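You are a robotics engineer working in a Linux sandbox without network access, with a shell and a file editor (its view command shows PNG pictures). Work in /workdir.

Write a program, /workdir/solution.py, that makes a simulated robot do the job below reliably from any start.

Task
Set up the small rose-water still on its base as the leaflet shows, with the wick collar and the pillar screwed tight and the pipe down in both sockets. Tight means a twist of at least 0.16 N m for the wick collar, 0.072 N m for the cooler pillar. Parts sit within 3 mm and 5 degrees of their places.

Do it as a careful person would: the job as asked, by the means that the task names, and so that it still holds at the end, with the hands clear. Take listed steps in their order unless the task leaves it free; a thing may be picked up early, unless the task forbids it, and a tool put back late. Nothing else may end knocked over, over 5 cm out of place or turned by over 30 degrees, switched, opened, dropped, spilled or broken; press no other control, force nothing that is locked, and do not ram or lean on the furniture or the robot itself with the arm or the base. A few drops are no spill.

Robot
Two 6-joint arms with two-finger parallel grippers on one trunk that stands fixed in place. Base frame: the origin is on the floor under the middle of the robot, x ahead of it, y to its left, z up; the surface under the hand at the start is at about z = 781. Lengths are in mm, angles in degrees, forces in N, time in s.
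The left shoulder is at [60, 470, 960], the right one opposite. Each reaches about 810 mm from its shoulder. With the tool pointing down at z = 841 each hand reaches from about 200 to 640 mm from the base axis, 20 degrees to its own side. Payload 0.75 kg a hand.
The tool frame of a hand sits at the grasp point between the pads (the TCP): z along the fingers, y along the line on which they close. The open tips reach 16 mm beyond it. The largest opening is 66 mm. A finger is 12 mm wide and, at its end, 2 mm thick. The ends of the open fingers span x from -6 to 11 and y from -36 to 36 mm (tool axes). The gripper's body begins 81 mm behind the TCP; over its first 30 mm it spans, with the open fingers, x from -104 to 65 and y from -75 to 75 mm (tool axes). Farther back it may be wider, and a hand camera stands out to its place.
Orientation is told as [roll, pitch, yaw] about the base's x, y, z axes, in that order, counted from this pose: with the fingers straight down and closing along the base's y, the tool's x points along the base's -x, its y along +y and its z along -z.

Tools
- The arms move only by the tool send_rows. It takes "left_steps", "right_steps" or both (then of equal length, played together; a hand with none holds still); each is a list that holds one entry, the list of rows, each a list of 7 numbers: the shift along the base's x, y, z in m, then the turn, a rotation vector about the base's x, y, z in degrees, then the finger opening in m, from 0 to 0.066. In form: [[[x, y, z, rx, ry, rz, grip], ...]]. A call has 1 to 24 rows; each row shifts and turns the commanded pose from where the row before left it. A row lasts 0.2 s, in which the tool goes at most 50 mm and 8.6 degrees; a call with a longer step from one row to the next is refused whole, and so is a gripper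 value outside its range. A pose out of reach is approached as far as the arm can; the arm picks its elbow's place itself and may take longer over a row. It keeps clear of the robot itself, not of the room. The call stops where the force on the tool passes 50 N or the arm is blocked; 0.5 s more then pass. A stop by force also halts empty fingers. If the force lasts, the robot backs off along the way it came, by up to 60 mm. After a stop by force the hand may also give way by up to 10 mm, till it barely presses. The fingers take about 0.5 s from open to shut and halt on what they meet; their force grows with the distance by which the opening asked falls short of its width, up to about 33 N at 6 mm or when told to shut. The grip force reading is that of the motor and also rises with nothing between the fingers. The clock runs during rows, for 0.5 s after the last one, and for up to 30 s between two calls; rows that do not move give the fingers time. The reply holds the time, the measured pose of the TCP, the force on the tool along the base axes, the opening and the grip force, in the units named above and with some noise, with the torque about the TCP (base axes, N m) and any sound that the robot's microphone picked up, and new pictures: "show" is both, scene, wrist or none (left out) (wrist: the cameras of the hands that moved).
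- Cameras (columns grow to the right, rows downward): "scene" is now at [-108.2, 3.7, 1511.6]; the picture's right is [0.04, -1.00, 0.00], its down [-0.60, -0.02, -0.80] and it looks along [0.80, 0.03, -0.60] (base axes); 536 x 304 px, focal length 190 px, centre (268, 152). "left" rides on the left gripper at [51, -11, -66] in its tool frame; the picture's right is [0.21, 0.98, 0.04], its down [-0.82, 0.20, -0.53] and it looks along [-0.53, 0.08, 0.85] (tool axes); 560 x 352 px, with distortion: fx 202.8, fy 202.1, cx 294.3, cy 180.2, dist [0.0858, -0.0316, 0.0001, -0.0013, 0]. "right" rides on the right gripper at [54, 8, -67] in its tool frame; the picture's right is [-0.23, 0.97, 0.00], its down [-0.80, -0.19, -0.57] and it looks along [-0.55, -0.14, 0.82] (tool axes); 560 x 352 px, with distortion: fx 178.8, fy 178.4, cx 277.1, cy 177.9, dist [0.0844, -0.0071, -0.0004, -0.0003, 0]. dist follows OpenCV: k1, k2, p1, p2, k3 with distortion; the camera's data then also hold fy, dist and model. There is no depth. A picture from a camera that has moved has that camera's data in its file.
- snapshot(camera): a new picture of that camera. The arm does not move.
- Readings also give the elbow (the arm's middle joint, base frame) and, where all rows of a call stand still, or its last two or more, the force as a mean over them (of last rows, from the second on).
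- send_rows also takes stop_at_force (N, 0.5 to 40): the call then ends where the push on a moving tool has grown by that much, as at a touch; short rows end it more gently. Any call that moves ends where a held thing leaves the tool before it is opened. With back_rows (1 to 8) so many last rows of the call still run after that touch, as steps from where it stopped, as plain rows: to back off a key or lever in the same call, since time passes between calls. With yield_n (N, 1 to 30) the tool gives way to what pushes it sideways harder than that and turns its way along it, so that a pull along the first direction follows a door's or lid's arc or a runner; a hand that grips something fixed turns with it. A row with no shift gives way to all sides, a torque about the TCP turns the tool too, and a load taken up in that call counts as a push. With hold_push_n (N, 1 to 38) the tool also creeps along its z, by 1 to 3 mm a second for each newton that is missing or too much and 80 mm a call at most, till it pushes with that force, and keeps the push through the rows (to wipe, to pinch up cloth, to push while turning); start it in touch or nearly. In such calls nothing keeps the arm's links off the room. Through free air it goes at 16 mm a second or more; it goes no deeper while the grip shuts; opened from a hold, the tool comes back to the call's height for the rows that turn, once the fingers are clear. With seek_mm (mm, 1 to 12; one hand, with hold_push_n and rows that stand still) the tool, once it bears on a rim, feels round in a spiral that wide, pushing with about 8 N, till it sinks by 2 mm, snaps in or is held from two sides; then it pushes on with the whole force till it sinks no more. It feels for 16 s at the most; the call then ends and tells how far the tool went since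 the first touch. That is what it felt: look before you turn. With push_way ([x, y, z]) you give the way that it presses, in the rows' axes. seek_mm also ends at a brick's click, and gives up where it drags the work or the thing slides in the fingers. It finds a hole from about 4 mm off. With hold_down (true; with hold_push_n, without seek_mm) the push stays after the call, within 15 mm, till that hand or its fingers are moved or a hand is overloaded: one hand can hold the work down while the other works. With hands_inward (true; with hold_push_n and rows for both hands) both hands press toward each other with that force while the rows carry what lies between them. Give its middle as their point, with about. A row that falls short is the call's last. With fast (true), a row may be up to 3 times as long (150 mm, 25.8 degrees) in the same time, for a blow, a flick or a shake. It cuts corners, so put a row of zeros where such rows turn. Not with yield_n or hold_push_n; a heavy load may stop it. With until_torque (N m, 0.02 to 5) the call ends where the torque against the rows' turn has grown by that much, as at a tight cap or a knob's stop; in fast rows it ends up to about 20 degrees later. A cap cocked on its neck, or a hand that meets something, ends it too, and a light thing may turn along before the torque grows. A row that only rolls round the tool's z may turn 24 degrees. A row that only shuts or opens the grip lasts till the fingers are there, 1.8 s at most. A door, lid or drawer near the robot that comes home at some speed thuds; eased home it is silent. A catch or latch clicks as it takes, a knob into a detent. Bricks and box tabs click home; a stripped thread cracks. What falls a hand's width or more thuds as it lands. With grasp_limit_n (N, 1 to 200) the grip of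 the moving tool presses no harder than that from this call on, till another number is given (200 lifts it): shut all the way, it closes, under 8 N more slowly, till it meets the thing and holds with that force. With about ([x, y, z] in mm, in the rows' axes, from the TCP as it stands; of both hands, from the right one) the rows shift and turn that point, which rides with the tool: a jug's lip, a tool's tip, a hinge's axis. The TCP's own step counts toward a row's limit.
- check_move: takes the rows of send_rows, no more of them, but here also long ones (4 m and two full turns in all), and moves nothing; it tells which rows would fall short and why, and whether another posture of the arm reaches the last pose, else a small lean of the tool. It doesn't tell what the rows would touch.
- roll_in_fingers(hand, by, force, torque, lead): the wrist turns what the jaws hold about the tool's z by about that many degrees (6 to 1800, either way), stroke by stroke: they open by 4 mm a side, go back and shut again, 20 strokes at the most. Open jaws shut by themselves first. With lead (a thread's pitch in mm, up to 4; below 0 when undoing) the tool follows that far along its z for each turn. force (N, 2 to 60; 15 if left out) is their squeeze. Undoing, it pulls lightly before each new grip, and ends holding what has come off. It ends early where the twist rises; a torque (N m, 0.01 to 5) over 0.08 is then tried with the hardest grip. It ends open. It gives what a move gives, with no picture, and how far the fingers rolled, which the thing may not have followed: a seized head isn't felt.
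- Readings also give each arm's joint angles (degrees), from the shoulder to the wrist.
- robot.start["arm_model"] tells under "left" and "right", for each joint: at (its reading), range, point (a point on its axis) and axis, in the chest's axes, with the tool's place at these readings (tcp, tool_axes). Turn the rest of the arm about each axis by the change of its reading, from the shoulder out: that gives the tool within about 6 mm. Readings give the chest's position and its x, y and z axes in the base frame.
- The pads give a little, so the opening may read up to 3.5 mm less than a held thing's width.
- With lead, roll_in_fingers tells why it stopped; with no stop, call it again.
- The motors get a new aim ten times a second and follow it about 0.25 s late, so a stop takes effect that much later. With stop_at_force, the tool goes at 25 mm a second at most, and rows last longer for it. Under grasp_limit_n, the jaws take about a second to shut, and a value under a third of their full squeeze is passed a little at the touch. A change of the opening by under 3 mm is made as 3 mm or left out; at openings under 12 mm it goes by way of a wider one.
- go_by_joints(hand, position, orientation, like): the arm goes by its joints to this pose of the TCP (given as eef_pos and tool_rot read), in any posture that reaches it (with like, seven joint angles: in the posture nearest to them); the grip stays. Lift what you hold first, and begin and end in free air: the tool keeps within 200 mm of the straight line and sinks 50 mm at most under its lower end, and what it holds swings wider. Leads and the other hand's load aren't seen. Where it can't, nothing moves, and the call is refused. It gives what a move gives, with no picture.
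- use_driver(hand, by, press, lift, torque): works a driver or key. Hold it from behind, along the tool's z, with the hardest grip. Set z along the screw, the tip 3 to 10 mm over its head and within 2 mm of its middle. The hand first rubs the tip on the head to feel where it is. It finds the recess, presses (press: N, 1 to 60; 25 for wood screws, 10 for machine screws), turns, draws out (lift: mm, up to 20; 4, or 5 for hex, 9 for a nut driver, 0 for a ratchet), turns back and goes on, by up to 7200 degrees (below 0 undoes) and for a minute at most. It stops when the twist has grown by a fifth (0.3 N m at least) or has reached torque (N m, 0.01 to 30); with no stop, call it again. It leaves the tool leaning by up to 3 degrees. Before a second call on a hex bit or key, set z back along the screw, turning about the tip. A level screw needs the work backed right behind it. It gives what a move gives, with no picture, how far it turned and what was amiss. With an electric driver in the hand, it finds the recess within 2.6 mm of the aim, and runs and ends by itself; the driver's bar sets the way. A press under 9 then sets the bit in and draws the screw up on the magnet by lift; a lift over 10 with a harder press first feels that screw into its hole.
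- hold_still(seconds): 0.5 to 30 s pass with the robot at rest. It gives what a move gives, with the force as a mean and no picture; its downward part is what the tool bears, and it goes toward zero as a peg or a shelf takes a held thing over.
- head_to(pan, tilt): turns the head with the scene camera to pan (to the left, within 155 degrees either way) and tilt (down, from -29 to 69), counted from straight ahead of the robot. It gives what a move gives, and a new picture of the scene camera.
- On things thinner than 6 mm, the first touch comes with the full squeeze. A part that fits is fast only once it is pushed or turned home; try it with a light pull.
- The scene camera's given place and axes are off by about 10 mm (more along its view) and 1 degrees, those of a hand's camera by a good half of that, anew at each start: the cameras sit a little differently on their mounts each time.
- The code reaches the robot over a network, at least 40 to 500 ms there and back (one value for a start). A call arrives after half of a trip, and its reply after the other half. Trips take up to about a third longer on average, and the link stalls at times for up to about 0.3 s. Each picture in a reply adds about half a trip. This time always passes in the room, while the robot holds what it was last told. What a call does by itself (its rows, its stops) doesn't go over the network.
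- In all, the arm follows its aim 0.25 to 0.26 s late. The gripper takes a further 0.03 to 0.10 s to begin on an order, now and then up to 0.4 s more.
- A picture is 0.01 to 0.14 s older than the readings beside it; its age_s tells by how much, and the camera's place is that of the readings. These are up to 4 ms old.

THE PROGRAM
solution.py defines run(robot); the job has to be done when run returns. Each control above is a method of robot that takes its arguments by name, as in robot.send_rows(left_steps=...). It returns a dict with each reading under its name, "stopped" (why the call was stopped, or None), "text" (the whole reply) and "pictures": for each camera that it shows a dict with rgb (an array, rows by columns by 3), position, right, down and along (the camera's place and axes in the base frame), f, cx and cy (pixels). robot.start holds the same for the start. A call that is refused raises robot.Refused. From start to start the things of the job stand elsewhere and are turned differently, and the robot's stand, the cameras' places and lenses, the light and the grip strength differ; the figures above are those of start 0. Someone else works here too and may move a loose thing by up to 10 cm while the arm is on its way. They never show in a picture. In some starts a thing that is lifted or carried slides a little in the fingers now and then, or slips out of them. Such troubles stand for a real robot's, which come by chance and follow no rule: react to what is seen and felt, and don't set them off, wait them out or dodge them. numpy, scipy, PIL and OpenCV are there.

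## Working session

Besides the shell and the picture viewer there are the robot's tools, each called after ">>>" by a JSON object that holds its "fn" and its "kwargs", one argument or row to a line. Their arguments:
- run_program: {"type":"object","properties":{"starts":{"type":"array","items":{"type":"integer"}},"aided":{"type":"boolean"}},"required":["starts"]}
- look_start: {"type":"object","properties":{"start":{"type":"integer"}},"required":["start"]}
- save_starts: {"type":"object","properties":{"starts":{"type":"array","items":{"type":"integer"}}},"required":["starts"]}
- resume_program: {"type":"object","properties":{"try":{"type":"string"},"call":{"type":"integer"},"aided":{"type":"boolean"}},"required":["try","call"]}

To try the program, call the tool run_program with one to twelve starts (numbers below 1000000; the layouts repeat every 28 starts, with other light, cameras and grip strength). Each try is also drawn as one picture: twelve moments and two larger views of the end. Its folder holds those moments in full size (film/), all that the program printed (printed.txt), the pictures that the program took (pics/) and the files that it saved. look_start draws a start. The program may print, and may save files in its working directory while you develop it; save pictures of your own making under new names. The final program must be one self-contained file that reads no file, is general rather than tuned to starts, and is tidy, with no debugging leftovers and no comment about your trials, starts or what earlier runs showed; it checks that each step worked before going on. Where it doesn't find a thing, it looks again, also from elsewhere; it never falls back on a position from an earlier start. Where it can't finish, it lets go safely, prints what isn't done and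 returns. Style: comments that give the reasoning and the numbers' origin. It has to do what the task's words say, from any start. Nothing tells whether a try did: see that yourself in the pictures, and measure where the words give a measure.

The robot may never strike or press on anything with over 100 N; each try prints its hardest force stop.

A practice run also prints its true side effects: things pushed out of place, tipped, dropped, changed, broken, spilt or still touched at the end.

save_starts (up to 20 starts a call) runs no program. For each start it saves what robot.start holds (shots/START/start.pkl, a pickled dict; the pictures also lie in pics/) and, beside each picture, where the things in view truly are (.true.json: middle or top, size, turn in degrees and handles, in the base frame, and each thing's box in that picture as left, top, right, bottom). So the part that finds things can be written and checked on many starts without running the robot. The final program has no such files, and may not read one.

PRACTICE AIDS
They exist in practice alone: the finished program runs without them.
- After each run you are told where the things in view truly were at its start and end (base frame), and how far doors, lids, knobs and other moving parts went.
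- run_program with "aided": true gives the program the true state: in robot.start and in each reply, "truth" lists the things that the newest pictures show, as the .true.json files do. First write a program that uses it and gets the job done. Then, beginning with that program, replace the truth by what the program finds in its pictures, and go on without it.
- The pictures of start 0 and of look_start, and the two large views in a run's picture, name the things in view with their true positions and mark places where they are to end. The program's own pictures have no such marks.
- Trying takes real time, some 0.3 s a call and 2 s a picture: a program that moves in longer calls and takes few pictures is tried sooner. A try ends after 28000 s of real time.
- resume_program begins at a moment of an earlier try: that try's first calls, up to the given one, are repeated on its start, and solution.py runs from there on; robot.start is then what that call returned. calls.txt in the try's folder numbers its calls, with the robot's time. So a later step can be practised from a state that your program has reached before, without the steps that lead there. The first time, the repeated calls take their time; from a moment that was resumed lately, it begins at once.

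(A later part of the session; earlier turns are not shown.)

```bash
cd /workdir; cat src/i_handling.py
```

```text
# ======================================================================================
# Handling the parts
# ======================================================================================

class Handler:
    def __init__(self, rig, scene):
        self.rig, self.scene, self.arms = rig, scene, list(rig.arms.values())
        self.doubted = set()       # things that have been missed once

    def travel(self, arm, goal):
        """Go by a free way to a pose of the tool, or to a posture."""
        q = arm.joints_for(goal).clip(*JOINT_RANGE) if goal.ndim == 2 else goal
        if np.abs(q - arm.wanted).max() > 0.1:
            stations, room = Room(self.scene, arm).route(q)
            path = arm.sweep(stations, (0.7 if arm.load else 0.9) * max(room, 0.3))
            arm.trim *= 0.3
            arm.follow(path, PAD / 2 if goal.ndim == 2 else None, rest=1)
            if arm.adrift:
                arm.anchor(arm.aim)

    def park(self, arm):
        """Take an arm out of the other's way. A load is swung aside about the shoulder, so that it keeps its tilt."""
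        if not arm.load:
            self.travel(arm, PARKED)
        elif arm.q[0] > 15:
            q = arm.joints_for(moved(arm.tool, np.linspace(0, 240, 13)[:, None] * (UP + 0.5 * inward(arm, arm.tool))))
            q[:, 0] = 10
            self.travel(arm, q[np.argmax(within_limits(q) * Room(self.scene, arm).clearance(q, hand_and_load(arm), 35))])

    def check(self, thing, view):
        """See a thing where this hand's camera has it, and make sure that it is still there."""
        before = thing.frame
        held = any(thing.goes_with(arm) for arm in self.arms)
        lean = 2.5 if held or before[2, 2] < 0.99 else 0.2
        yaw = 0 if thing.shape.round else 1.5
        spread = np.array([2, 2, 1.5, lean, lean, yaw])
        share, length = match(thing, [view], spread, spread * [5, 5, 3, 4, 4, 3], self.scene.others(thing),
                              axes=before[:3, :3])
        dbg("   check", thing.name, round(share, 2), round(length), difference(thing.frame, before).round(1))
        if share < (0.6 if held else 0.9) * SURE:
            thing.frame = before
            if length > 60:
                raise Failure(f"the {thing.name} is not where it was")

    def check_others(self, thing, views):
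        """A neighbour that has been moved may now be in the way. One that is just hard to see raises only one alarm."""
        for other in set(self.scene.others(thing)) - self.doubted:
            if norm(other.middle - thing.middle) < 250 and not self.scene.covered(other) and self.scene.gone(other, views):
                self.doubted.add(other)
                raise Failure(f"the {other.name} seems to have moved")

    def check_load(self, arm, view):
        """See how the load sits in the fingers. It can slide along the pads, and pivot between them."""
        thing, before = arm.load, arm.load.local
        pinch = transform(arm.hold, (PAD - 8 * UP)[None])[0] / thing.scale
        for reach in ([5, 1, 6, 3, 12, 3], [10, 2, 15, 8, 50, 8]):
            share, length = match(thing, [view], [1.0, 0.4, 1.0, 1, 2.5, 1], reach, self.scene.others(thing), pinch,
                                  arm.tool[:3, :3])
            dbg("   inhand", thing.name, round(share, 2), round(length), difference(thing.local, before).round(1))
            if share > SURE:
                break
            thing.local = before

    def reach(self, arm, thing, hold, width, rise):
        """Put the open fingers round a thing."""
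        arm.opening = min(width + SLACK + 6, FULL_OPENING)
        self.travel(arm, stand_off(thing.frame @ hold, rise=rise))
        view = self.rig.snapshot(arm.hand)
        # What rides on the other hand's load is seen with that as one piece.
        piece = thing.root if thing.goes_with(arm.other) else thing
        if piece is not thing.root:
            self.check(thing.root, view)
        self.check(piece, view)
        if rise:
            self.check_others(thing, [view])
        arm.opening = min(width + SLACK, FULL_OPENING)
        arm.glide(stand_off(thing.frame @ hold, 28, rise))
        self.check(piece, self.rig.snapshot(arm.hand))
        for distance in (16, 8, 3, 0, 0, 0):
            arm.glide(stand_off(thing.frame @ hold, distance, rise), 4)
            if norm(difference(arm.tool, thing.frame @ hold)[:3]) < 1.5:
                break
        dbg("   approach", difference(arm.tool, thing.frame @ hold).round(1), arm.reading("contact_force"))

    def shut(self, arm, thing, width, squeeze=200):
        arm.grip(0, grasp_limit_n=float(min(squeeze, 200)))
        dbg("   grip", arm.gap, round(width, 1), arm.reading("grip_force"))
        if not 0.6 * width - 1 < arm.gap < width + 4:
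            raise Failure(f"the fingers have missed the {thing.name}")

    def grasp(self, arm, thing, hold, width, rise=0.5):
        self.reach(arm, thing, hold, width, rise)
        self.shut(arm, thing, width)
        thing.ride_on(arm)
        thing.local[1, 3] -= (thing.local @ hold)[1, 3]       # the pads centre it
        arm.load, arm.load_width = thing, arm.gap

    def lift(self, arm, height):
        """If the shoulder stalls under the load, that is drawn nearer, on the side where there is room."""
        start = arm.tool
        arm.glide(moved(start, height * UP), 5, focus=None)
        if arm.tool[2, 3] < start[2, 3] + height / 3 and burden(arm.q, arm.load):
            tools = moved(start, 15 * UP + 50 * about(2, [0, -25, 25, -45, 45]) @ inward(arm, start))
            nearer = tools[Room(self.scene, arm).clearance(arm.joints_for(tools), hand_and_load(arm), 8).argmax()]
            dbg("FAIL stall")
            arm.glide(moved(nearer, (height - 15) * UP), 5, focus=None)

    def release(self, arm, rise=0.5):
        if arm.load:
            arm.glide(arm.tool, focus=None)        # a strained arm would spring as it lets go
            if arm.load.carrier is arm:
                arm.load.ride_on(None)
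        arm.load = None
        arm.grip(max(arm.opening, arm.gap + SLACK * (arm.opening == 0)))
        arm.glide(stand_off(arm.tool, rise=rise), 6, focus=None)

    def fetch(self, thing, put):
        """Get the thing into a hand, in a hold for which put(holds, room) gives a low cost."""
        hands = plan_passage(self.scene, self.arms, thing, put)
        arm, hold, width = hands[0]
        self.park(arm.other)
        if not arm.load:
            self.grasp(arm, thing, hold, width)
            self.lift(arm, 40 + SEATS[thing.name].depth / 2 * (self.scene.misfit(thing.name)[0] < 10))
            self.check_load(arm, self.rig.snapshot(arm.hand))
        for arm, hold, width in hands[1:]:
            giver = arm.other
            frame, _ = meeting_place(self.scene, thing, [(giver, giver.hold, giver.gap), (arm, hold, width)],
                                     allowed_lean(thing))
            self.carry(giver, frame)
            self.grasp(arm, thing, hold, width, rise=0)
            self.release(giver, rise=0)
            self.park(giver)
            self.check_load(arm, self.rig.snapshot(arm.hand))
        return arm

    def carry(self, arm, frame):
        self.travel(arm, frame @ arm.hold)
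        self.check_load(arm, self.rig.snapshot(arm.hand))

    def sight_seat(self, arm):
        """One picture shows both the load and its seat, so the arm's own errors drop out."""
        scene, name, view = self.scene, arm.load.name, self.rig.snapshot(arm.hand)
        self.check_load(arm, view)
        parent = scene.things[SEATS[name].parent]
        self.check(parent.root, view)
        for bearer in (scene.things["head"], scene.things["drum"]) if name == "pipe" else (parent,):
            if bearer is not parent.root:
                before = bearer.frame  # dbg
                fit(bearer, [view], [1, 1, 0.3, 0, 0, 0, 0], scene.others(bearer))
                dbg("   bearer", bearer.name, difference(bearer.frame, before).round(1))

    def lower(self, arm, seat, depth, axis, floor=0.5):
        """Line the load up just above the mouth of its seat and let it down, as far as `floor` at the most.
        Returns how high it stays. seat() gives the seat's frame, which may be in the other hand and give way."""
        thing, lead = arm.load, self.scene.scale * SEATS[arm.load.name].lead
        focus = transform(thing.local, lead[None])[0]

        def go_to(height):
            arm.glide(moved(seat(), height * axis) @ arm.hold, 2.5, focus=focus)

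        def off():
            """How far the load is beside the seat's axis, and how high along it."""
            shift = (thing.frame - seat())[:3] @ [*lead, 1]
            return norm(np.cross(shift, axis)), shift @ axis

        for height in (8, 5, 3.5, 2.5, 2, 2, 1.5, 1.5):
            go_to(min(depth + height, off()[1]))
            dbg("   above", height, np.round(np.subtract(off(), [0, depth]), 1), angle_between(thing.frame[:3, 2], seat()[:3, 2]).round(1), arm.reading("contact_force"))
            if off()[1] < depth + 3.5 and off()[0] < 0.7:
                break
        truth(self, arm)  # dbg
        # The trim adds up what each step falls short, so a hindered load is pressed by some 4 N more each time.
        trim, stalls = arm.trim, 0
        for _ in range(60):
            before = off()[1]
            go_to(before - (1.5 if stalls else np.clip(before / 3, 2, 2.5 if before > depth - 8 else 6)))
            stalls, pressed = stalls + 1 if before - off()[1] < 0.5 else 0, arm.reading("contact_force")[2] > 9
            jammed = pressed and off()[0] > 3 and off()[1] > 4.5       # it is levering the hand aside
            dbg("   down", np.round(off(), 1), arm.reading("contact_force"))
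            if before < floor + 2 or off()[1] < floor or stalls > (1 if pressed else 5) or jammed:
                break
        arm.trim = trim
        return np.inf if jammed else off()[1]

    def insert(self, arm, bearing):
        """Put the load into its seat, turned by `bearing`; a screwed part goes as far as the start of its thread."""
        scene, thing, seat = self.scene, arm.load, SEATS[arm.load.name]
        depth = scene.scale * (seat.depth - seat.thread)

        def above(height, aside=(0, 0)):
            return scene.seat(thing.name) @ pose([*aside, scene.scale * seat.thread + height], about(2, bearing))

        mouth = above(depth) @ pose(scene.scale * seat.lead)
        self.travel(arm, vantage(scene, arm, above(depth + 45) @ arm.hold, mouth))
        self.sight_seat(arm)
        self.travel(arm, above(depth + 35) @ arm.hold)
        for aside in ((0, 0), (0, 0), (1.2, 0), (-0.6, 1), (-0.6, -1)):
            for _ in range(3):
                goal = above(depth + 14) @ arm.hold
                arm.glide(goal, 7)
                self.sight_seat(arm)
                if norm(difference(above(depth + 14) @ arm.hold, goal)) < 4:
                    break
            # A thread has to be felt. Any other part that is well in slides the rest of the way when it is let go.
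            height = self.lower(arm, partial(above, 0, aside), depth, above(0)[:3, 2], -7 if seat.thread else 0.5)
            if height < max(4.5, depth - 8):
                return
        raise Failure(f"the {thing.name} does not go into its seat")

    def verify(self, arm, thing):
        """See from two sides, or from more if in doubt, that a part stands in its seat. Returns its height over that."""
        scene, seat, views = self.scene, SEATS[thing.name], []
        parent, home = scene.things[seat.parent], pose(np.clip(scene.misfit(thing.name)[1], 0, seat.thread) * UP)
        yaw = 0 if thing.shape.round else 2
        spread = [0.5, 0.5, 2, 1, 1, 0] if seat.thread else [1, 1, 1.5, 1.5, 1.5, yaw]
        thing.ride_on(None)
        while len(views) < 4:
            thing.frame = scene.seat(thing.name) @ home
            if views:
                self.travel(arm, lookout(scene, arm, thing, [view.eye for view in views]))
            # Each picture is lined up by what bears the part, so the arm's own errors drop out.
            latest, before = self.rig.snapshot(arm.hand), parent.root.frame
            self.check(parent.root, latest)
            for view in views:
                view.frame = parent.root.frame @ inverse(before) @ view.frame
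            views.append(latest)
            thing.frame = scene.seat(thing.name) @ home
            if len(views) > 1:
                share, length = match(thing, views, spread, [4, 4, 10, 8, 8, 3 * yaw], scene.others(thing), seat.lead,
                                      thing.frame[:3, :3])
                beside, above, angle = scene.misfit(thing.name)
                dbg("   verify", thing.name, round(share, 2), round(length), np.round(scene.misfit(thing.name), 1))
                truth(self, None, thing)  # dbg
                # The task allows 3 mm and 5 degrees. A part that is caught on the rim of its seat is off by more.
                if share > 0.7 * SURE and length > 60 and beside < 3.5 and -4 < above < 3 + seat.thread and angle < 5.5:
                    if seat.thread:
                        thing.frame = scene.seat(thing.name) @ pose(np.clip(above, 0, seat.thread) * UP)
                    thing.ride_on(parent)
                    self.check_others(thing, views)
                    return above
        raise Failure(f"the {thing.name} does not sit right")

    def place(self, thing):
        """Bring a part to its seat from wherever it is. Returns the hand, which still holds it."""
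        seat, lift = self.scene.seat(thing.name), self.scene.scale * SEATS[thing.name].depth + 45
        bearings = np.arange(0.0, 360, 5) if thing.shape.round else np.zeros(1)
        if (thing.name not in HOLE_DEPTHS and not thing.carrier and norm(thing.middle[:2] - BETWEEN) > 150
                and min(direct_cost(self.scene, arm, thing, hold_for(seat, lift)) for arm in self.arms) > RELAY):
            self.set_down(thing)
        for _ in range(3):       # if the part has turned in the fingers, it may have to change hands again
            arm = self.fetch(thing, hold_for(seat, lift))
            costs = tool_costs(Room(self.scene, arm), seat @ pose(rot=about(2, bearings)) @ arm.hold, arm.gap, lift)
            if np.isfinite(costs).any():
                self.insert(arm, bearings[costs.argmin()])
                return arm
        raise Failure(f"the {thing.name} cannot be brought over its seat")

    def twist(self, arm, thing, angle, press=0.0):
        """Turn the hand clockwise about a part, following its thread down and going `press` mm beyond that.
        Returns the torque against the turn at its end."""
        frame = thing.frame
        start = inverse(frame) @ true_tool(arm.hand, arm.errors, arm.wanted)
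        angles = np.linspace(0, -angle, int(angle / 8) + 2)[1:]
        arm.trace(frame @ swung(start, angles, SEATS[thing.name].pitch + press * 360 / angle))
        lever = (arm.tool[:3, 3] - frame[:3, 3]) / 1000
        return (arm.reading("ft_torque") + np.cross(lever, arm.reading("contact_force"))) @ frame[:3, 2]

    def swing_back(self, arm, thing, hold, width, first, last):
        """Open the fingers and bring them round a part from one angle to another."""
        arm.grip(width + SLACK)
        arm.trace(thing.frame @ swung(hold, np.linspace(first, last, int(abs(last - first) / 8) + 2)))
        if thing.root.name == "base":       # it slides easily
            fit(thing.root, [self.rig.snapshot(arm.hand)], [2, 2, 0, 0, 0, 1.5, 0], self.scene.others(thing.root))
        goal = thing.frame @ swung(hold, last)
        for _ in range(4):
            arm.glide(goal)
            if norm(difference(arm.tool, goal)[:3] @ thing.frame[:3, :3] * [1, 1, 0.5]) < 1.3:
                break

    def set_down(self, thing):
        """Put a part on a free spot, if possible upright and where both hands reach it."""
        frames, costs = resting_places(self.scene, thing)

        def costs_for(arm):
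            return costs + tool_costs(Room(self.scene, arm, None, PARKED), frames @ arm.hold, arm.gap, 45)

        arm = thing.carrier
        if arm not in self.arms or not arm.other.load and costs_for(arm).min() > costs.min() + 50:
            arm = self.fetch(thing, hold_for(frames[costs.argmin()], 45))
        costs = costs_for(arm)
        if not np.isfinite(costs).any():
            raise Failure(f"there is no room to set the {thing.name} down")
        self.park(arm.other)
        self.carry(arm, moved(frames[costs.argmin()], 45 * UP))
        self.lower(arm, lambda: frames[costs.argmin()], 10, UP)
        self.release(arm)
```

```bash
cd /workdir; cat src/j_job.py
```

```text
# ======================================================================================
# The job
# ======================================================================================

# Postures high over the table from which a hand's camera sees its half of it. They turn every joint, so
# that the calibration can tell the joints' errors apart, and they keep the two arms clear of each other.
SURVEY = np.array([[39, 24, 55, 18, 108, 85], [4, -26, 121, 36, 70, 49], [-12, -21, 129, 52, 67, 20],
                   [68, -24, 126, -38, 69, 116], [63, 10, 96, -50, 73, 91], [64, -8, 97, -17, 83, 36],
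                   [58, -2, 101, -27, 63, 30], [35, 40, 30, -3, 111, -19], [-3, 27, 58, -1, 111, -94],
                   [-18, 0, 100, 20, 68, -104], [-10, -25, 110, 10, 85, -20]], float)
TRIES = 6       # for each step


class Job(Handler):
    def __init__(self, robot):
        super().__init__(Rig(robot), Scene())
        self.turned, self.tight = {}, set()      # degrees by screwed part, and those that are tight
        self.base_drawn = self.burner_tried = False

    def explore(self):
        """Look over the table with both hands, calibrate the arms from those pictures, and find the things."""
        views = []
        for attempt in range(3):
            for q in SURVEY + attempt * np.array([-3, -2, -2, 0, 0, 15]):
                self.rig.play({arm: arm.aims(arm.sweep(q)) for arm in self.arms}, rest=1, show="wrist")
                views += self.rig.views()
            self.rig.call("head_to", pan=0, tilt=48)
            errors, landmarks, sightings = calibrate(views + self.rig.views())
            keep(self, views, errors, landmarks, sightings)  # dbg
            for arm in self.arms:
                arm.errors = errors[arm.hand]
                arm.anchor(PARKED)
            try:
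                self.scene.explore(views, landmarks)
                return
            except Failure as failure:
                print(f"Looking again: {failure}.")
        raise Failure("the kit is not to be seen")

    def take_stock(self):
        """Look over the table anew with the empty hands, and find whatever is not where it was thought to be."""
        scene, views = self.scene, []
        for arm in (arm for arm in self.arms if not arm.load):
            arm.opening = FULL_OPENING
            postures = SURVEY + RANDOM.uniform(-1, 1, SURVEY.shape) * [8, 3, 3, 8, 5, 25]
            for q in postures[Room(scene, arm).clearance(postures, tool_balls(FULL_OPENING), 40) > 35]:
                with suppress(Failure):
                    self.travel(arm, q)
                    views.append(self.rig.snapshot(arm.hand))
            self.park(arm)
        scene.review(views, self.arms)

    def recover(self, set_down):
        """After a mishap: draw the hands back, and put their loads down if asked."""
        for arm in self.arms:
            if arm.load and not arm.still_holds and arm.load.carrier is arm:
                arm.load.ride_on(None)
                self.scene.lost.add(arm.load)
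            if arm.load and arm.load.carrier is not arm:
                arm.load = None
        for arm in sorted(self.arms, key=lambda arm: bool(arm.load)):
            with suppress(Failure):
                if Room(self.scene, arm).clearance(arm.q, hand_and_load(arm)) < 20:
                    if arm.load:
                        self.lift(arm, -40 if arm is self.burner_holder else 40)
                    else:
                        self.release(arm, 0 if arm.other.load else 0.5)
            if arm.load:
                self.check_load(arm, self.rig.snapshot(arm.hand))
            self.park(arm)
        if set_down:
            self.free_hands()

    def free_hands(self, keep=None):
        # The burner comes last: it may need the other hand.
        for thing in reversed(self.scene.things.values()):
            if thing.carrier in self.arms and thing is not keep:
                self.set_down(thing)

    def draw_nearer(self, name):
        """Slide the bare base by the stretch of its brass rim that is nearest to its middle."""
        base = self.scene.things[name]
        start, goal, holds, plans = base.frame, nearer_place(self.scene), Holds(base), []
        for arm in self.arms:
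            room = Room(self.scene, arm, base, PARKED)
            costs = holds.costs_at(room, start, 0) + holds.costs_at(room, goal, 0) + norm(holds.tools[:, :2, 3]) / 2
            plans.append((costs.min(), arm, costs.argmin()))
        cost, arm, index = min(plans, key=lambda plan: plan[0])
        dbg("  base", difference(goal, start).round(), far_reach(base, start).round(), far_reach(base, goal).round(), round(cost, 1), arm.hand)
        if np.isfinite(cost) and far_reach(base, goal) < far_reach(base, start) - 8:
            self.reach(arm, base, holds.tools[index], holds.widths[index], 0.5)
            self.base_drawn = True
            arm.grip(0, grasp_limit_n=200.0)
            for _ in range(3):       # the soft arm falls short at first
                arm.glide(goal @ holds.tools[index], 3)
            base.frame = arm.tool @ inverse(holds.tools[index])
            base.frame = pose([*base.frame[:2, 3], start[2, 3]], about(2, heading(base.frame[:3, 0])))
            arm.glide(arm.tool, focus=None)
            self.release(arm)
            self.take_stock()
            dbg("  base", difference(base.frame, start).round(), far_reach(base, base.frame).round())
        self.base_drawn = True

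    @property
    def burner_holder(self):
        """The hand that has the burner by the side of its tank, if any."""
        return next((arm for arm in self.arms if arm.load is self.scene.things["burner"] and arm.hold[2, 2] > -0.1), None)

    def hold_up_burner(self, holder):
        """The burner spins freely in its well, and two hands have no room there. So it is held up for the screwing."""
        burner = self.scene.things["burner"]
        axial = pose((33 * burner.scale + 18) * UP, about(2, heading(holder.hold[:3, 2])) @ TOOL_DOWN)
        hands = [(holder.other, tool, 30) for tool in swung(axial, np.array([90.0, 180, -90]))]
        self.park(holder.other)
        self.carry(holder, meeting_place(self.scene, burner, [(holder, holder.hold, holder.gap), *hands], 30)[0])

    def seat_collar(self):
        scene, collar, burner = self.scene, self.scene.things["collar"], self.scene.things["burner"]
        holder = self.burner_holder
        if not holder:
            self.free_hands()
        costs = {arm: 0 if arm.load is collar else direct_cost(scene, arm, collar, hold_like(arm, 29, 0, 100))
                 for arm in self.arms}
        if holder and costs[holder.other] > RELAY:
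            self.seat("burner")
        # The hand that screws is also the one that lifts the burner out and puts it back.
        arm = holder.other if holder else min(self.arms, key=lambda arm: min(costs[arm], RELAY) + direct_cost(
            scene, arm, burner, hold_like(arm, 29, 0, 400)))
        if costs[arm] > RELAY:
            self.set_down(collar)
        self.park(self.burner_holder or self.fetch(burner, hold_like(arm.other, 50, 105)))
        self.fetch(collar, hold_like(arm, 29, 0))
        self.hold_up_burner(arm.other)
        tools = self.scene.seat("collar") @ swung(moved(arm.hold, 5 * UP), BEARINGS)
        prices, spans = best_stroke(tool_costs(Room(self.scene, arm), tools, arm.gap, rise=0))
        if not np.isfinite(prices).any():
            raise Failure("the collar cannot be brought over the burner")
        self.insert(arm, BEARINGS[prices.argmin()])
        # The first stroke is made before letting go, so that the thread holds the collar.
        collar.ride_on(burner)
        self.twist(arm, collar, spans[prices.argmin()], press=3)
        self.turned["collar"] = spans[prices.argmin()]
        self.release(arm, rise=0)
        return arm

    def seat(self, name):
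        thing = self.scene.things[name]
        if thing in self.scene.lost:
            raise Failure(f"the {name} is nowhere to be seen")
        if not thing.carrier and norm(self.scene.misfit(name)) < 15:       # after a mishap it may be home all the same
            with suppress(Failure):
                self.verify(min(self.arms, key=lambda arm: (bool(arm.load), norm(thing.middle - shoulder(arm.hand)))), thing)
        if not self.scene.seated(name):
            self.turned[name] = 0
            self.tight.discard(name)
            if name == "collar":
                arm = self.seat_collar()
            else:
                self.free_hands(keep=thing)
                arm = self.place(thing)
                self.release(arm)
            self.verify(arm, thing)
        self.burner_tried = True

    def tighten(self, name):
        """Screw a part down stroke by stroke, till the twist that is asked for has shown three times. The pads slip
        soon beyond it, and so they spare the thread."""
        thing, seat = self.scene.things[name], SEATS[name]
        arms, rise = self.arms, 0.5
        if name == "collar":
            holder = self.burner_holder
            if not holder or holder.q[0] < 15:
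                holder = holder or self.fetch(thing.carrier, hold_like(None, 50, 105))
                self.hold_up_burner(holder)
            arms, rise = [holder.other], 0
        arm, hold, width, span = plan_strokes(self.scene, arms, thing, rise)
        if rise:
            self.park(arm.other)
        self.reach(arm, thing, hold, width, rise)
        # Pads that slip for long walk off a part sideways, so the torque is read every 20 degrees. The reading holds
        # the joints' friction. A stroke with open fingers, and the early strokes, tell how much that is at each stop.
        stops = int(np.ceil(span / 20))
        step = span / stops
        idle = [[self.twist(arm, thing, step)] for _ in range(stops)]
        due = 360 * seat.thread / seat.pitch
        last = max(1.5 * due, self.turned[name] + due / 2)
        stop, firm, resists, squeeze = stops, [], False, 22.0
        while sum(firm[-5:]) < 3 and self.turned[name] < last:
            if stop == stops or resists:
                self.swing_back(arm, thing, hold, width, -stop * step, -(stop % stops) * step)
                self.shut(arm, thing, width, squeeze)
                stop %= stops
            torque = self.twist(arm, thing, step)
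            excess = torque - np.median(idle[stop])
            self.turned[name] += step
            if self.turned[name] < due:
                thing.frame = thing.frame @ pose(-step * seat.pitch / 360 * UP)
            dbg("   stroke", round(self.turned[name]), round(torque, 3), round(excess, 3), squeeze, stop)
            truth(self, arm, thing)  # dbg
            if self.turned[name] < 0.65 * due and (len(idle[stop]) < 2 or excess < seat.torque):
                idle[stop].append(torque)
            else:
                # The reading scatters by 0.03 N m. Twice that is asked on top while the fingers have force to spare.
                firm.append(excess > seat.torque + 0.06 * (squeeze < 45))
                resists = excess > 0.06 or self.turned[name] > 1.25 * due
                squeeze += 4 * (resists and not firm[-1])
            stop += 1
        self.release(arm, rise)
        if sum(firm[-5:]) >= 3:
            self.tight.add(name)
        if self.verify(arm, thing) > 2.5 or name not in self.tight:
            self.tight.discard(name)
            raise Failure(f"the {name} has not come down tight")

    def open_steps(self):
        """What is still to do, in the leaflet's order."""
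        steps, base = [], self.scene.things.get("base")
        if base and far_reach(base, base.frame) > 20 and not (self.base_drawn or self.burner_tried):
            steps.append((self.draw_nearer, "base"))
        for name, seat in SEATS.items():
            if not base or not self.scene.seated(name):
                steps.append((self.seat, name))
            if seat.thread and name not in self.tight:
                steps.append((self.tighten, name))
        if self.burner_tried:       # it is out of its well while the collar is screwed on
            steps.sort(key=lambda step: step[1] != "collar")
        return steps

    def work(self):
        self.explore()
        failures, troubled = Counter(), False
        while steps := self.open_steps():
            step, name = steps[0]
            try:
                mark(self, "recover" if troubled else step.__name__, name)  # dbg
                if troubled:
                    self.recover(set_down=failures[name] > 2 or all(arm.load for arm in self.arms))
                    self.take_stock()
                else:
                    step(name)
                troubled = False
            except Failure as failure:
                failures[name] += 1
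                dbg("FAIL", name, failure, self.rig.robot.n)
                if failures[name] >= TRIES:
                    raise
                print(f"Starting over with the {name}: {failure}.")
                troubled = True


def run(robot):
    robot = Rec(robot)  # dbg
    job = Job(robot)
    try:
        job.work()
        for arm in job.arms:
            job.park(arm)
        print("The still is set up.")
    except Failure as failure:
        with suppress(Failure):
            if job.scene.front is not None:
                job.recover(set_down=True)
        print(f"Stopped: {failure}. Not done: "
              + (", ".join(f"{step.__name__} the {name}" for step, name in job.open_steps()) or "park the arms") + ".")
    report(job)  # dbg
```

```bash
cd /workdir; cat src/d_shapes.py src/b_rig.py
```

```text
# ======================================================================================
# The shapes of the parts
# ======================================================================================

def lathe(profile, frame=np.eye(4), sides=32):
    """Rings of points round the z axis of a frame. The profile lists (radius, height) from the foot up the
    outside and down the inside; a name in it gives the material from the point before it on."""
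    rings, materials, material = [], [], None
    for entry in profile:
        if isinstance(entry, str):
            material = entry
        else:
            rings.append(about(2, (np.arange(sides) + 0.5) * 360 / sides) @ [entry[0], 0, entry[1]])
            materials.append(material)
    return transform(frame, np.array(rings)), materials[1:]


def block(material, low, high):
    size = np.subtract(high, low)
    frame = pose(np.add(low, high) / 2, np.diag(size * [0.5 ** 0.5, 0.5 ** 0.5, 0.5]))
    return lathe([material, (0, -1), (1, -1), (1, 1), (0, 1)], frame, 4)


def bent_tube(material, radius, half_span, height, bend, ends):
    """An arch in the x-z plane, with its two legs ending at these heights."""
    frames = [pose([side * (half_span - bend), 0, height - bend], about(1, angle + 45 * side + 45)) @ pose([-bend, 0, 0])
              for side in (-1, 1) for angle in range(0, 91, 18)]
    frames = [pose([-half_span, 0, ends[0]])] + frames + [pose([half_span, 0, ends[1]], about(1, 180))]
    return np.vstack([lathe([(radius, 0)], frame, 16)[0] for frame in frames]), [material] * (len(frames) - 1)


def hidden(eye, points, triangles):
    """Which points lie behind any of these triangles."""
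    a, b, c = (triangles - eye).transpose(1, 0, 2)
    planes = np.stack([np.cross(b, c), np.cross(c, a), np.cross(a, b)])
    volume = (a * planes[0]).sum(1)
    planes = (planes[:, volume < -1e-3] / volume[volume < -1e-3, None]).astype(np.float32)
    # A point is drawn a little toward the eye, so that its own faces do not hide it.
    shares = planes @ (points - eye - 2.5 * unit(points - eye)).T.astype(np.float32)
    return ((shares.min(0) >= 0) & (shares.sum(0) > 1)).any(0)


class Shape:
    """Triangles, points on the faces, and points on the edges between faces, with the normals on both sides."""

    def __init__(self, *pieces):
        triangles, edges, skin = [], [], []
        for rings, materials in pieces:
            paint = 1 + np.unique(materials, return_inverse=True)[1][:, None, None]
            ahead = np.roll(rings, -1, 1)
            corners = rings[:-1], ahead[:-1], ahead[1:], rings[1:]
            normal = unit(np.cross(corners[2] - corners[0], corners[3] - corners[1]))
            face = np.concatenate([normal, np.broadcast_to(paint, normal[..., :1].shape)], -1)
            padded = np.concatenate([face[:1] * [1, 1, 1, -1], face, face[-1:] * [1, 1, 1, -1]])
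            edges += [np.concatenate([rings, ahead, padded[:-1], padded[1:]], -1).reshape(-1, 14),
                      np.concatenate([rings[:-1], rings[1:], np.roll(face, 1, 1), face], -1).reshape(-1, 14)]
            triangles += [np.stack([corners[0], corners[k], corners[k + 1]], -2).reshape(-1, 3, 3) for k in (1, 2)]
            for a, b, c, d in zip(*(corner.reshape(-1, 3) for corner in corners)):
                grid = np.meshgrid(spaced(norm(b + c - a - d) / 2, 3), spaced(norm(d - a), 3))
                u, v = (share.reshape(-1, 1) for share in grid)
                skin.append((a + u * (b - a)) * (1 - v) + (d + u * (c - d)) * v)
        self.triangles, self.skin, edges = np.vstack(triangles), np.vstack(skin), np.vstack(edges)
        edges = edges[norm(edges[:, 3:6] - edges[:, :3]) > 0.05]
        shares = [spaced(length, 2.5) for length in norm(edges[:, 3:6] - edges[:, :3])]
        counts = np.array([len(share) for share in shares])
        edges = np.repeat(edges, counts, 0)
        self.edge = edges[:, :3] + np.concatenate(shares)[:, None] * (edges[:, 3:6] - edges[:, :3])
        self.edge_step = (edges[:, 3:6] - edges[:, :3]) / np.repeat(counts, counts)[:, None]
        self.sides = edges[:, 6:9], edges[:, 10:13]
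        # A crease or a change of material shows from any side; a gentle bend only where it is the skyline.
        self.sharp = (angle_between(*self.sides) > 38) | (edges[:, 9] != edges[:, 13])
        self.middle = (self.edge.min(0) + self.edge.max(0)) / 2
        self.radius = norm(self.edge - self.middle).max()
        self.round = len(pieces) == 1

    def outline(self, eye):
        """The edge points that show from an eye, unless something hides them, and the step from each to the next."""
        first, second = (((eye - self.edge) * normal).sum(1) > 0 for normal in self.sides)
        shows = (first != second) | (first & self.sharp)
        return self.edge[shows], self.edge_step[shows]

    @lru_cache(maxsize=None)
    def sketch(self, x, y, z, octave):
        """64 points spread evenly over the outline as seen from this direction and 2 ** octave mm away, each
        followed by its neighbour along the edge. Every leading part of them is spread evenly too."""
        way = unit(np.array([x, y, z], float))
        eye = self.middle + 2.0 ** octave * way
        points, steps = self.outline(eye)
        length = np.cumsum(norm(np.cross(steps, way)))
        golden = (np.arange(200) * 0.618034 + way.sum()) % 1
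        some = np.searchsorted(length, golden * length[-1])
        some = some[np.argsort(hidden(eye, points[some], self.triangles), kind="stable")[:64]]
        return np.stack([points[some], points[some] + unit(steps[some])], 1).astype(np.float32)


def spaced(length, step):
    count = int(length / step) + 1
    return (np.arange(count) + 0.5) / count


# Sizes are measured from close pictures of the kit. A kit as a whole may be some percent larger or smaller.
BOARD_TOP, BASE_TOP, BASE_HALF = 22.0, 20.0, np.array([159, 81.5])
BURNER_WELL, BOTTLE_WELL, STUD = (-72.3, 0.0), (91.3, 0.0), (91.3, 56.2)
EYE = np.array([0.0, 56.2, 27.3])      # the lower mouth of the drum's eye
PIPE_HALF_SPAN, PIPE_HEIGHT, PIPE_STEP = 81.8, 74.0, 26.0
SHAPES = {
    "base": Shape(
        block("walnut", (*-BASE_HALF, 4), (*BASE_HALF, BASE_TOP)),
        block("label", (-2, -70, BASE_TOP), (80, -52.4, BASE_TOP + 0.4)),
        lathe(["brass", (54.1, 0), (54.1, 8.2), (52, 8.2), (50.1, 5), (50.1, 0)], pose([*BURNER_WELL, BASE_TOP])),
        lathe(["white", (29.1, 0.7), (26.3, 0.7)], pose([*BURNER_WELL, BASE_TOP])),
        lathe(["white", (24.3, 0.7), (21.3, 0.7)], pose([*BOTTLE_WELL, BASE_TOP])),
        lathe(["brass", (2.7, 0), (2.7, 12.6), (0, 12.6)], pose([*STUD, BASE_TOP]), 12)),
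    "burner": Shape(lathe(["brass", (0, 0), (25, 0), (25, 22.2), (22.8, 24.8), (9.9, 25.7), (9.9, 35), (7.5, 35),
                           (7.5, 27), (0, 27)])),
    "collar": Shape(lathe(["steel", (0, 11), (10, 11), (10, 0), (14.3, 0), (14.3, 13), (3.9, 15.2), (3.9, 20.7),
                           (2.8, 20.7), "white", (2.8, 25.5), (0, 25.5)])),
    "ring": Shape(lathe(["iron", (45, 0), (48.7, 0), (48.7, 68.3), (45, 68.3), (45, 0)])),
    "pot": Shape(lathe(["copper", (0, 0), (42.6, 0), (42.6, 7.6), (49.9, 7.6), (53.7, 21.7), (55.5, 33.2), "brass",
                        (55.5, 34.6), "copper", (50, 47), (43.5, 57), (31, 64.6), (28.2, 67.2), (28.2, 84.6),
                        (25.4, 84.6), "steel", (24.6, 67), "dark", (21.2, 67), (0, 20)])),
    "basket": Shape(lathe(["steel", (0, 0), (18.1, 0), (20.7, 3.4), (20.7, 29), (23.7, 29), (23.7, 31.9), (20.2, 31.9),
                           "petal", (19, 28.5), (2.3, 26.4), "steel", (2.3, 46), (5.6, 46), (5.6, 58.8), (0, 58.8)])),
    "head": Shape(lathe(["copper", (0, 0), (22.7, 0), (22.7, 9.6), (29.8, 9.6), (29.8, 11.6), (25, 11.6), (34.3, 23.1),
                         (37.6, 31), (37.5, 35), (35, 40), (22.7, 52.3), (10.7, 63.6), "brass", (10.7, 80.8),
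                         (7.7, 80.8), (5.5, 77.4), "dark", (5.5, 62), (0, 62)])),
    "pillar": Shape(lathe(["brass", (0, 0), (8.3, 0), (8.3, 8.1), "walnut", (8.3, 123.5), "brass", (8.3, 131),
                           "walnut", (4.6, 131), (4.6, 158.5), (2.7, 161.7), (0, 161.7)], sides=20)),
    "bottle": Shape(lathe(["glass", (0, 0), (20, 0), (20, 16.8), "white", (20, 36.7), "glass", (20, 44.7), (16.2, 52.6),
                           (9.8, 59.5), (9.8, 66), (11.2, 74.5), (7.8, 74.5), (7.8, 59.5)])),
    "funnel": Shape(lathe(["brass", (3.4, 0), (4.2, 0), (5.9, 5.9), (5.9, 15.6), (9.7, 15.6), (20.7, 30.4), (20.7, 39.7),
                           (20.2, 39.7), (20.2, 30.6), (5.3, 17), "dark", (3.4, 0)])),
    "drum": Shape(
        lathe(["brass", (0, 0), (3.5, 0), (3.5, 13.3), "copper", (28, 13.3), (28, 18.3), "brass", (28, 20.1), "copper",
               (28, 61.7), "brass", (28, 63.5), "copper", (28, 69), (10.7, 71.5), "brass", (10.7, 86.8), (7.6, 86.8),
               (5.5, 83.7), "dark", (5.5, 68), (0, 68)]),
        lathe(["brass", (4.9, 0), (9.4, 0), (9.4, 27), (4.9, 27), "dark", (4.9, 0)], pose(EYE), 20),
        block("brass", (-2, 28, 32), (2, 47, 50))),
    "pipe": Shape(
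        bent_tube("copper", 4.7, PIPE_HALF_SPAN, PIPE_HEIGHT, 22, (PIPE_STEP, 0)),
        lathe(["leather", (4.7, -24.3), (8.7, -24.3), (8.7, 24.3), (4.7, 24.3)], pose([0, 0, PIPE_HEIGHT], about(1, 90)), 20)),
    # On the board the pipe's ends differ only in this: the short leg stands in a post, the long one is bare.
    "pipe ends": Shape(lathe(["pine", (9.3, 17.5), (9.3, 44), (5.5, 44)], pose([-PIPE_HALF_SPAN, 0, 0])),
                       lathe(["copper", (4.7, 17.5), (4.7, 44)], pose([PIPE_HALF_SPAN, 0, 0]))),
}
# ======================================================================================
# Driving the arms
# ======================================================================================

FULL_OPENING = 66.0
PAD = np.array([2.5, 0.0, 16.0])      # the middle of the fingertips, in the tool frame


class Failure(Exception):
    """A step did not work out."""


class Arm:
    def __init__(self, rig, hand):
        self.rig, self.hand = rig, hand
        self.errors = np.zeros(len(ERROR_SPREAD))
        self.load, self.load_width = None, 0.0    # the thing in the fingers, and their gap on it
        self.view = None               # the last picture of the hand's camera
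        self.adrift = True             # whether `aim` is only a guess, as it is at first and after a stop
        self.update()
        self.aim = self.q              # the joint angles that the motors are told
        self.wanted = self.q           # where the joints are meant to be
        self.drag = np.full(6, 0.5)    # for the three big joints: 0 after a move down in angle, 1 after one up
        self.trim = np.zeros((2, 6))   # what the last moves have shown beyond lag(), for either way
        self.opening = FULL_OPENING

    def reading(self, name):
        return self.rig.reply[f"{self.hand}_{name}"]

    def update(self):
        self.q = read_joints(self.hand, self.rig.reply)
        self.tool = true_tool(self.hand, self.errors, self.q)

    @property
    def frame(self):
        return self.tool

    @property
    def hold(self):
        """The tool's pose in the frame of its load."""
        return inverse(self.load.frame) @ self.tool

    def goes_with(self, other):
        return self is other

    @property
    def gap(self):
        return self.reading("finger_gap")

    @property
    def still_holds(self):
        return self.gap > 0.5 * self.load_width - 0.8

    @property
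    def other(self):
        return next(arm for arm in self.rig.arms.values() if arm is not self)

    def joints_for(self, tool):
        return joints_for(self.hand, self.errors, tool)

    def lag(self, q):
        """Degrees by which the big joints stop beyond their aim, as measured. The shoulder's friction grows
        with the arm's lever: it is 3 degrees (30 mm) when a stretched arm rises."""
        lever = norm((forward(self.hand, q)[1] - shoulder(self.hand))[:2])
        falling, rising = self.trim + [[0.09, 0.0056 * lever, 0.55, 0, 0, 0], [-0.09, 0.0025 * (lever - 350), 0.15, 0, 0, 0]]
        return falling + self.drag * (rising - falling)

    def anchor(self, q):
        """Rows are relative; this absolute move tells where the commanded pose is."""
        goal = forward(self.hand, q)[2]
        angles = Rotation.from_matrix(goal[:3, :3] @ TOOL_DOWN).as_euler("xyz", degrees=True)
        self.rig.call("go_by_joints", hand=self.hand, position=goal[:3, 3].tolist(), orientation=angles.tolist(),
                      like=np.insert(q, 2, 0).tolist())
        self.aim, self.wanted, self.adrift = q, self.q, False
        self.trim *= 0

    def aims(self, path):
        """Motor aims that lead the joints along a path."""
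        # A tiny move is not worth turning the shoulder's friction round.
        rate = [12, 5 * (np.abs(path[:, 1] - self.wanted[1]).max() > 0.25 or self.drag[1] < 1), 5, 0, 0, 0]
        aims = []
        for q in path:
            self.drag = np.clip(self.drag + (q - self.wanted) * rate, 0, 1)
            self.wanted = q
            aims.append(q - self.lag(q))
        return aims

    def follow(self, path, focus, **options):
        """Whatever the point `focus` of the tool ends off its path goes into the trim for the next move."""
        self.rig.play({self: self.aims(path)}, **options)
        if focus is not None:
            shift = ((forward(self.hand, self.q)[2] - forward(self.hand, self.wanted)[2]) @ pose(focus))[:3, 3]
            jac = jacobian(self.hand, self.wanted, pose(focus))[:3]
            miss = np.linalg.solve(jac.T @ jac + 0.5 * np.eye(6), jac.T @ shift)
            self.trim = np.clip(self.trim + np.minimum([2 - 2 * self.drag, 2 * self.drag], 1) * miss, -1.5, 1.5)
            self.wanted = self.wanted + miss

    def trace(self, tools, focus=None, **options):
        """Lead the tool through these poses, as nearly as the joints' ranges allow."""
        path = np.unwrap(np.vstack([self.wanted, self.joints_for(tools)]), period=360, axis=0)[1:].clip(*JOINT_RANGE)
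        if norm(difference(true_tool(self.hand, self.errors, path), tools)).max() > 20:
            raise Failure(f"a move would leave the {self.hand} arm's reach")
        self.follow(path, focus, **options)

    def glide(self, goal, step=10, focus=PAD / 2):
        """Go straight to a pose, `step` mm to a row."""
        start = true_tool(self.hand, self.errors, self.wanted)
        way = difference(goal, start)
        share = np.linspace(0, 1, int(max(norm(way[:3]) / step, norm(way[3:]) / 4)) + 2)[1:, None]
        self.trace(pose(start[:3, 3] + share * way[:3], turn(share * way[3:]) @ start[:3, :3]), focus)

    def sweep(self, stations, speed=1.0):
        """Joint angles, one set to a row, straight from station to station, with a soft start and stop."""
        stations = np.vstack([self.wanted, stations])
        fine = np.vstack([np.linspace(a, b, 30) for a, b in zip(stations, stations[1:])])
        steps = difference(*(forward(self.hand, part)[2] for part in (fine[1:], fine[:-1])))
        rows = np.cumsum(np.r_[0, np.maximum(norm(steps[:, :3]) / 40, norm(steps[:, 3:]) / 7.5) / speed + 1e-6])
        count = int(rows[-1]) + 3
        pace = np.minimum(np.minimum(np.arange(count), np.arange(count)[::-1]) + 1, 3)
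        return np.array([np.interp(np.cumsum(pace) / pace.sum() * rows[-1], rows, joint) for joint in fine.T]).T

    def grip(self, opening, **options):
        self.opening = float(np.clip(opening, 0, FULL_OPENING))
        self.rig.play({self: [self.aim]}, rest=1, **options)


class Rig:
    def __init__(self, robot):
        self.robot, self.reply = robot, robot.start
        self.arms = {hand: Arm(self, hand) for hand in HANDS}

    def call(self, control, **arguments):
        try:
            self.reply = {**self.reply, "pictures": {}, "heard": "", **getattr(self.robot, control)(**arguments)}
        except self.robot.Refused as refusal:
            raise Failure(f"{control} was refused: {refusal}") from refusal
        for arm in self.arms.values():
            arm.update()
        return self.reply

    def views(self):
        views = [View(name, self.reply) for name in self.reply["pictures"]]
        for view in views:
            if view.name in HANDS:
                view.tool, view.frame = view.placed(self.arms[view.name].errors)
                self.arms[view.name].view = view
        return views

    def snapshot(self, camera):
        self.call("snapshot", camera=camera)
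        return self.views()[0]

    def play(self, paths, rest=0, show=None, **options):
        """Send lists of joint aims as rows; a shorter list waits at its end."""
        length = max(len(path) for path in paths.values()) + rest
        rows = {}
        for arm, path in paths.items():
            frames = forward(arm.hand, np.vstack([arm.aim, *path] + [path[-1]] * (length - len(path))))[2]
            rows[arm], arm.aim = difference(frames[1:], frames[:-1]), path[-1]
        # A row may span 50 mm and 8.6 degrees; longer ones are cut up.
        cuts = 1 + np.max([np.maximum(norm(r[:, :3]) / 49, norm(r[:, 3:]) / 8.5) for r in rows.values()], 0).astype(int)
        for arm, steps in rows.items():
            steps = np.repeat(steps / cuts[:, None], cuts, 0)
            rows[arm] = np.c_[steps[:, :3] / 1000, steps[:, 3:], np.full(len(steps), arm.opening / 1000)].tolist()
        for first in range(0, cuts.sum(), 24):
            pictures = {"show": show} if show and first + 24 >= cuts.sum() else {}
            self.call("send_rows", **{arm.hand + "_steps": [rows[arm][first:first + 24]] for arm in rows},
                      **pictures, **options)
            if trouble := self.trouble():
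                for arm in paths:
                    arm.aim, arm.wanted, arm.adrift = arm.q, arm.q, True
                raise Failure(trouble)

    def trouble(self):
        for arm in self.arms.values():
            if arm.load and not arm.still_holds:
                return f"the {arm.load.name} has slipped out of the fingers"
        if "out of reach" in self.reply["text"]:
            return "a pose was out of reach"
        if "thud" in str(self.reply["heard"]):
            return "something was heard to fall"
        return self.reply["stopped"]
```

```bash
cd /workdir; for s in 17 20 14; do echo "== $s"; awk '/seat drum/{f=1} f{print; n++} n>45{exit}' runs/040_start$s/dbg.txt | cut -c1-150; done
```

```text
== 17
== seat drum call 993 t 1456.5
  meet 8.8 [ 410. -120. 1088.] 36.0
drum 33.9 [('left', 22, 55), ('right', 57, 65)]
   check drum 0.74 908 [ 0.7 -1.3  0.6 -0.  -0.  -1.2]
   check drum 0.76 917 [-0.1  0.  -0.3  0.1 -0.   0.1]
   approach [ 1.2 -0.5  1.7 -0.1  0.1 -0. ] [-7.3, 1.5, 7.1]
   grip 21.9 21.8 33.3
   inhand drum 0.7 736 [-0.2  0.3 -0.9 -0.2  0.4  0.3]
  meet 8.5 [ 402. -137. 1009.] 24.0
   inhand drum 0.63 741 [ 0.7 -0.5 -0.1  0.7  0.3  0.1]
   check drum 0.7 783 [ 0.2 -1.6  0.1 -1.2 -0.7 -2.1]
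   check drum 0.68 835 [0.  0.4 0.7 0.4 0.2 0.6]
   approach [ 0.3 -0.6  1.3 -0.2 -0.6 -0.4] [-0.1, -1.6, 3.3]
   grip 55.5 57.0 33.0
   inhand drum 0.72 685 [ 0.7 -0.6 -0.   0.4  0.5 -0.4]
   vantage [-46. -13.   1.] 0.7 1.0
   inhand drum 0.64 678 [-0.3 -0.   0.6  0.8 -0.2  0.1]
   check base 0.8 197 [-0.8 -0.1 -0.4 -0.  -0.  -0.8]
   bearer pillar [-0.1  0.   0.  -0.   0.   0. ]
   inhand drum 0.63 677 [ 1.2  1.9 -0.2  0.6  0.6  2. ]
   check base 0.84 208 [-0.6  0.6 -0.1 -0.  -0.  -0.1]
   bearer pillar [-0.1  0.   0.  -0.   0.   0. ]
   above 8 [2.9 6.3] 0.7 [1.5, 3.3, 1.6]
   above 5 [1.3 2.1] 0.5 [-4.5, -4.6, -0.2]
   above 3.5 [1.  2.9] 0.7 [3.0, 3.5, 1.4]
   above 2.5 [0.2 3.2] 0.8 [1.4, 2.7, 1.8]
     TRUE 1036 drum [-1.3 -3.1 36.3] yaw 3 tilt 1 base 471,-31,-85
   down [ 0.9 35.4] [1.5, 3.2, 3.3]
   down [ 0.5 32.7] [-4.2, -7.0, -0.6]
   down [ 0.5 32.4] [-0.6, 1.8, 2.2]
   down [ 0.3 31.6] [0.6, 1.3, 2.7]
   down [ 0.7 31.2] [-0.1, 1.3, 2.7]
   down [ 0.7 31.1] [1.1, 1.9, 4.2]
   down [ 0.6 31. ] [2.8, 5.1, 5.7]
   down [ 0.3 30.7] [1.2, 0.9, 4.9]
   down [ 0.3 30.6] [-2.2, -3.2, 4.7]
   down [ 0.4 30.4] [0.4, 0.1, 5.5]
   inhand drum 0.57 667 [-1.5  0.   0.5 -0.2 -1.5  0.3]
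   check base 0.82 154 [ 0.3 -0.2  1.  -0.  -0.   0.2]
   bearer pillar [ 0.  0.  0. -0.  0. -0.]
   above 8 [0.7 9.3] 0.7 [0.3, 1.7, -7.4]
   above 5 [0.7 8.1] 0.7 [-2.3, -4.2, 0.3]
   above 3.5 [0.5 4. ] 0.5 [-1.4, -2.2, 2.2]
   above 2.5 [0.5 3.4] 0.5 [-0.5, -1.5, 2.2]
     TRUE 1052 drum [-2.2 -2.  36.3] yaw 3 tilt 1 base 471,-31,-85
   down [ 1.2 32. ] [-2.7, -5.8, 0.7]
== 20
== seat drum call 1026 t 1372.6
drum 4.1 [('right', 21, 50)]
   check drum 0.76 861 [ 2.1  1.2  0.6 -0.   0.1 -0.3]
   check drum 0.62 872 [-0.  -0.2  0.5 -0.1  0.   0.2]
   approach [ 0.7 -0.   1.2  0.1 -0.2 -0.1] [-8.8, -3.8, 4.0]
   grip 20.9 21.0 33.4
   inhand drum 0.67 699 [-0.8 -0.6  0.7  0.2  0.5  0.2]
   vantage [-66.  30.  15.] 0.3 1.0
   inhand drum 0.63 711 [-0.4 -0.6  0.6  0.3 -0.2 -0.1]
   check base 0.76 300 [-1.7 -0.7  1.   0.1 -0.1 -0.3]
   bearer pillar [-0. -0.  0.  0. -0.  0.]
   inhand drum 0.62 707 [ 0.6  0.9  0.2 -0.1  0.3  0.7]
   check base 0.66 991 [ 0.5  0.4 -0.4 -0.1 -0.2 -0.2]
   bearer pillar [-0.1  0.2  0.  -0.  -0.   0. ]
   above 8 [0.9 6.3] 0.6 [19.4, 13.1, 0.8]
   above 5 [0.6 4.3] 0.5 [20.0, 13.0, 1.5]
   above 3.5 [1.5 4.9] 0.1 [10.5, 7.6, -0.6]
   above 2.5 [0.6 1.8] 0.1 [10.7, 9.3, 1.2]
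     TRUE 1046 drum [-0.4 -3.9 34.9] yaw 0 tilt 1 base 542,57,-73
   down [ 1.  31.7] [4.7, 4.2, -4.5]
   down [ 1.4 27.4] [7.1, 5.3, 3.2]
   down [ 0.6 27.4] [8.7, 4.7, -0.3]
   down [ 0.9 27. ] [-0.1, -1.6, 2.0]
   down [ 1.2 26.8] [-0.2, -1.5, 1.2]
   down [ 0.6 26. ] [10.0, 6.8, 3.2]
   down [ 1.  23.2] [11.3, 7.1, 6.4]
   down [ 0.9 19. ] [10.1, 6.6, 4.3]
   down [ 0.7 15.5] [-4.0, -3.2, -0.3]
   down [ 0.5 13. ] [6.9, 3.3, 4.7]
   down [ 0.8 12.1] [9.9, 3.5, 11.3]
   down [ 0.6 12.1] [6.2, 2.3, 10.2]
   down [ 0.7 12.1] [-7.6, -7.6, 2.3]
   down [ 0.7 12. ] [-4.7, -5.2, 4.9]
   down [ 0.8 11.7] [10.9, 5.1, 14.9]
   check base 0.62 1037 [-0.6 -1.8  1.   0.1  0.  -0.3]
   check base 0.71 1974 [-0.   2.5 -1.1 -0.2 -0.2  0.6]
   verify drum 0.49 1773 [ 1.2 10.9  1.7]
     TRUE 1067 drum [ 0.5 -1.  12.9] yaw -1 tilt 4 base 541,57,-73
   check base 0.72 777 [ 2.   0.4 -1.6  0.1  0.1 -0.1]
   verify drum 0.52 2449 [ 3.2 14.3  3.4]
     TRUE 1070 drum [ 0.5 -1.  12.9] yaw -1 tilt 4 base 541,57,-73
   check base 0.61 591 [-1.1  0.3  0.9 -0.  -0.   0.9]
   verify drum 0.46 3351 [ 1.9 10.4  2. ]
     TRUE 1072 drum [ 0.5 -1.  12.9] yaw -1 tilt 4 base 541,57,-73
FAIL drum the drum does not sit right 1072
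== recover drum call 1072 t 1432.7
== 14
== seat drum call 953 t 1412.8
drum 2.2 [('right', 21, 45)]
   check drum 0.73 824 [ 0.6  0.2  0.1  0.  -0.   0.2]
   check drum 0.74 849 [ 0.1 -0.1 -0.3  0.1 -0.1 -0.4]
   approach [ 1.6  0.4  1.3  0.2 -0.3  0.2] [-0.9, -0.2, 5.7]
   grip 21.2 20.9 32.9
   inhand drum 0.63 688 [-2.2  0.9  0.8  2.1 -0.3  2.5]
   vantage [-71.  64.  11.] 0.0 0.8
   inhand drum 0.59 697 [ 0.4  0.8  0.1 -0.2 -0.2  0.3]
   check base 0.64 798 [ 0.8  0.3 -0.  -0.1  0.   0.1]
   bearer pillar [-0.  0. -0. -0.  0.  0.]
   inhand drum 0.59 705 [-0.4 -1.1  0.5  0.3 -0.4 -0.4]
   check base 0.7 108 [ 0.6 -0.9  0.1  0.  -0.  -0.2]
   bearer pillar [ 0.  0.  0.  0. -0.  0.]
   above 8 [0.9 8.6] 0.2 [1.5, 3.2, 1.6]
   above 5 [0.4 5.4] 0.4 [1.0, 1.6, 2.4]
   above 3.5 [1.7 3.8] 0.0 [2.9, 3.2, 4.4]
   above 2.5 [1.5 2.7] 0.4 [-1.2, -1.5, 1.6]
   above 2 [1.4 1.2] 0.4 [-6.3, -7.0, -1.6]
   above 2 [1.4 1.1] 0.4 [-4.0, -3.8, 0.6]
   above 1.5 [2.3 1. ] 0.1 [-10.1, -13.0, -3.7]
   above 1.5 [2.5 1.1] 0.4 [4.9, 6.2, 5.6]
     TRUE 980 drum [-0.2  0.9 31.4] yaw 6 tilt 1 base 493,79,-81
   down [ 1.3 30.1] [-3.0, -4.0, -0.5]
   down [ 1.2 28.7] [-7.9, -9.4, -1.0]
   down [ 1.2 27.8] [5.4, 8.2, 7.5]
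   down [ 1.7 23.7] [5.5, 8.1, 7.2]
   down [ 2.3 21.2] [1.3, 3.2, 3.0]
   down [ 1.1 19.7] [2.1, 2.7, 6.1]
   down [ 1.9 15. ] [1.7, 2.6, 6.3]
   down [ 0.8 10.5] [1.7, 2.2, 7.4]
   down [ 0.6 10.1] [-0.4, 2.0, 8.5]
   down [0.6 9.6] [-13.3, -12.5, 1.2]
   down [1.4 7.7] [-5.9, -3.1, 6.3]
   down [2.7 5.1] [-6.3, -1.8, 7.3]
   down [1.6 4.8] [-6.9, -0.1, 8.6]
   down [2.1 4.2] [-3.8, 2.9, 10.7]
   down [1.4 1.4] [-5.1, 1.3, 8.4]
   down [1.1 0.8] [-0.7, 9.4, 14.0]
   check base 0.58 375 [-0.  -0.6 -0.4 -0.  -0.1 -0.1]
   check base 0.56 1037 [2.5 1.3 1.1 0.  0.2 1.2]
   verify drum 0.07 2357 [ 0.7 -0.5  1.5]
     TRUE 1003 drum [-6.6 -4.5 -9.6] yaw 3 tilt 86 base 496,78,-80
   check base 0.65 1504 [ 0.4  0.2 -1.6  0.   0.  -0.3]
   verify drum 0.08 3033 [ 0.8 -0.8  1.6]
     TRUE 1006 drum [-6.6 -4.5 -9.6] yaw 3 tilt 86 base 496,78,-80
```

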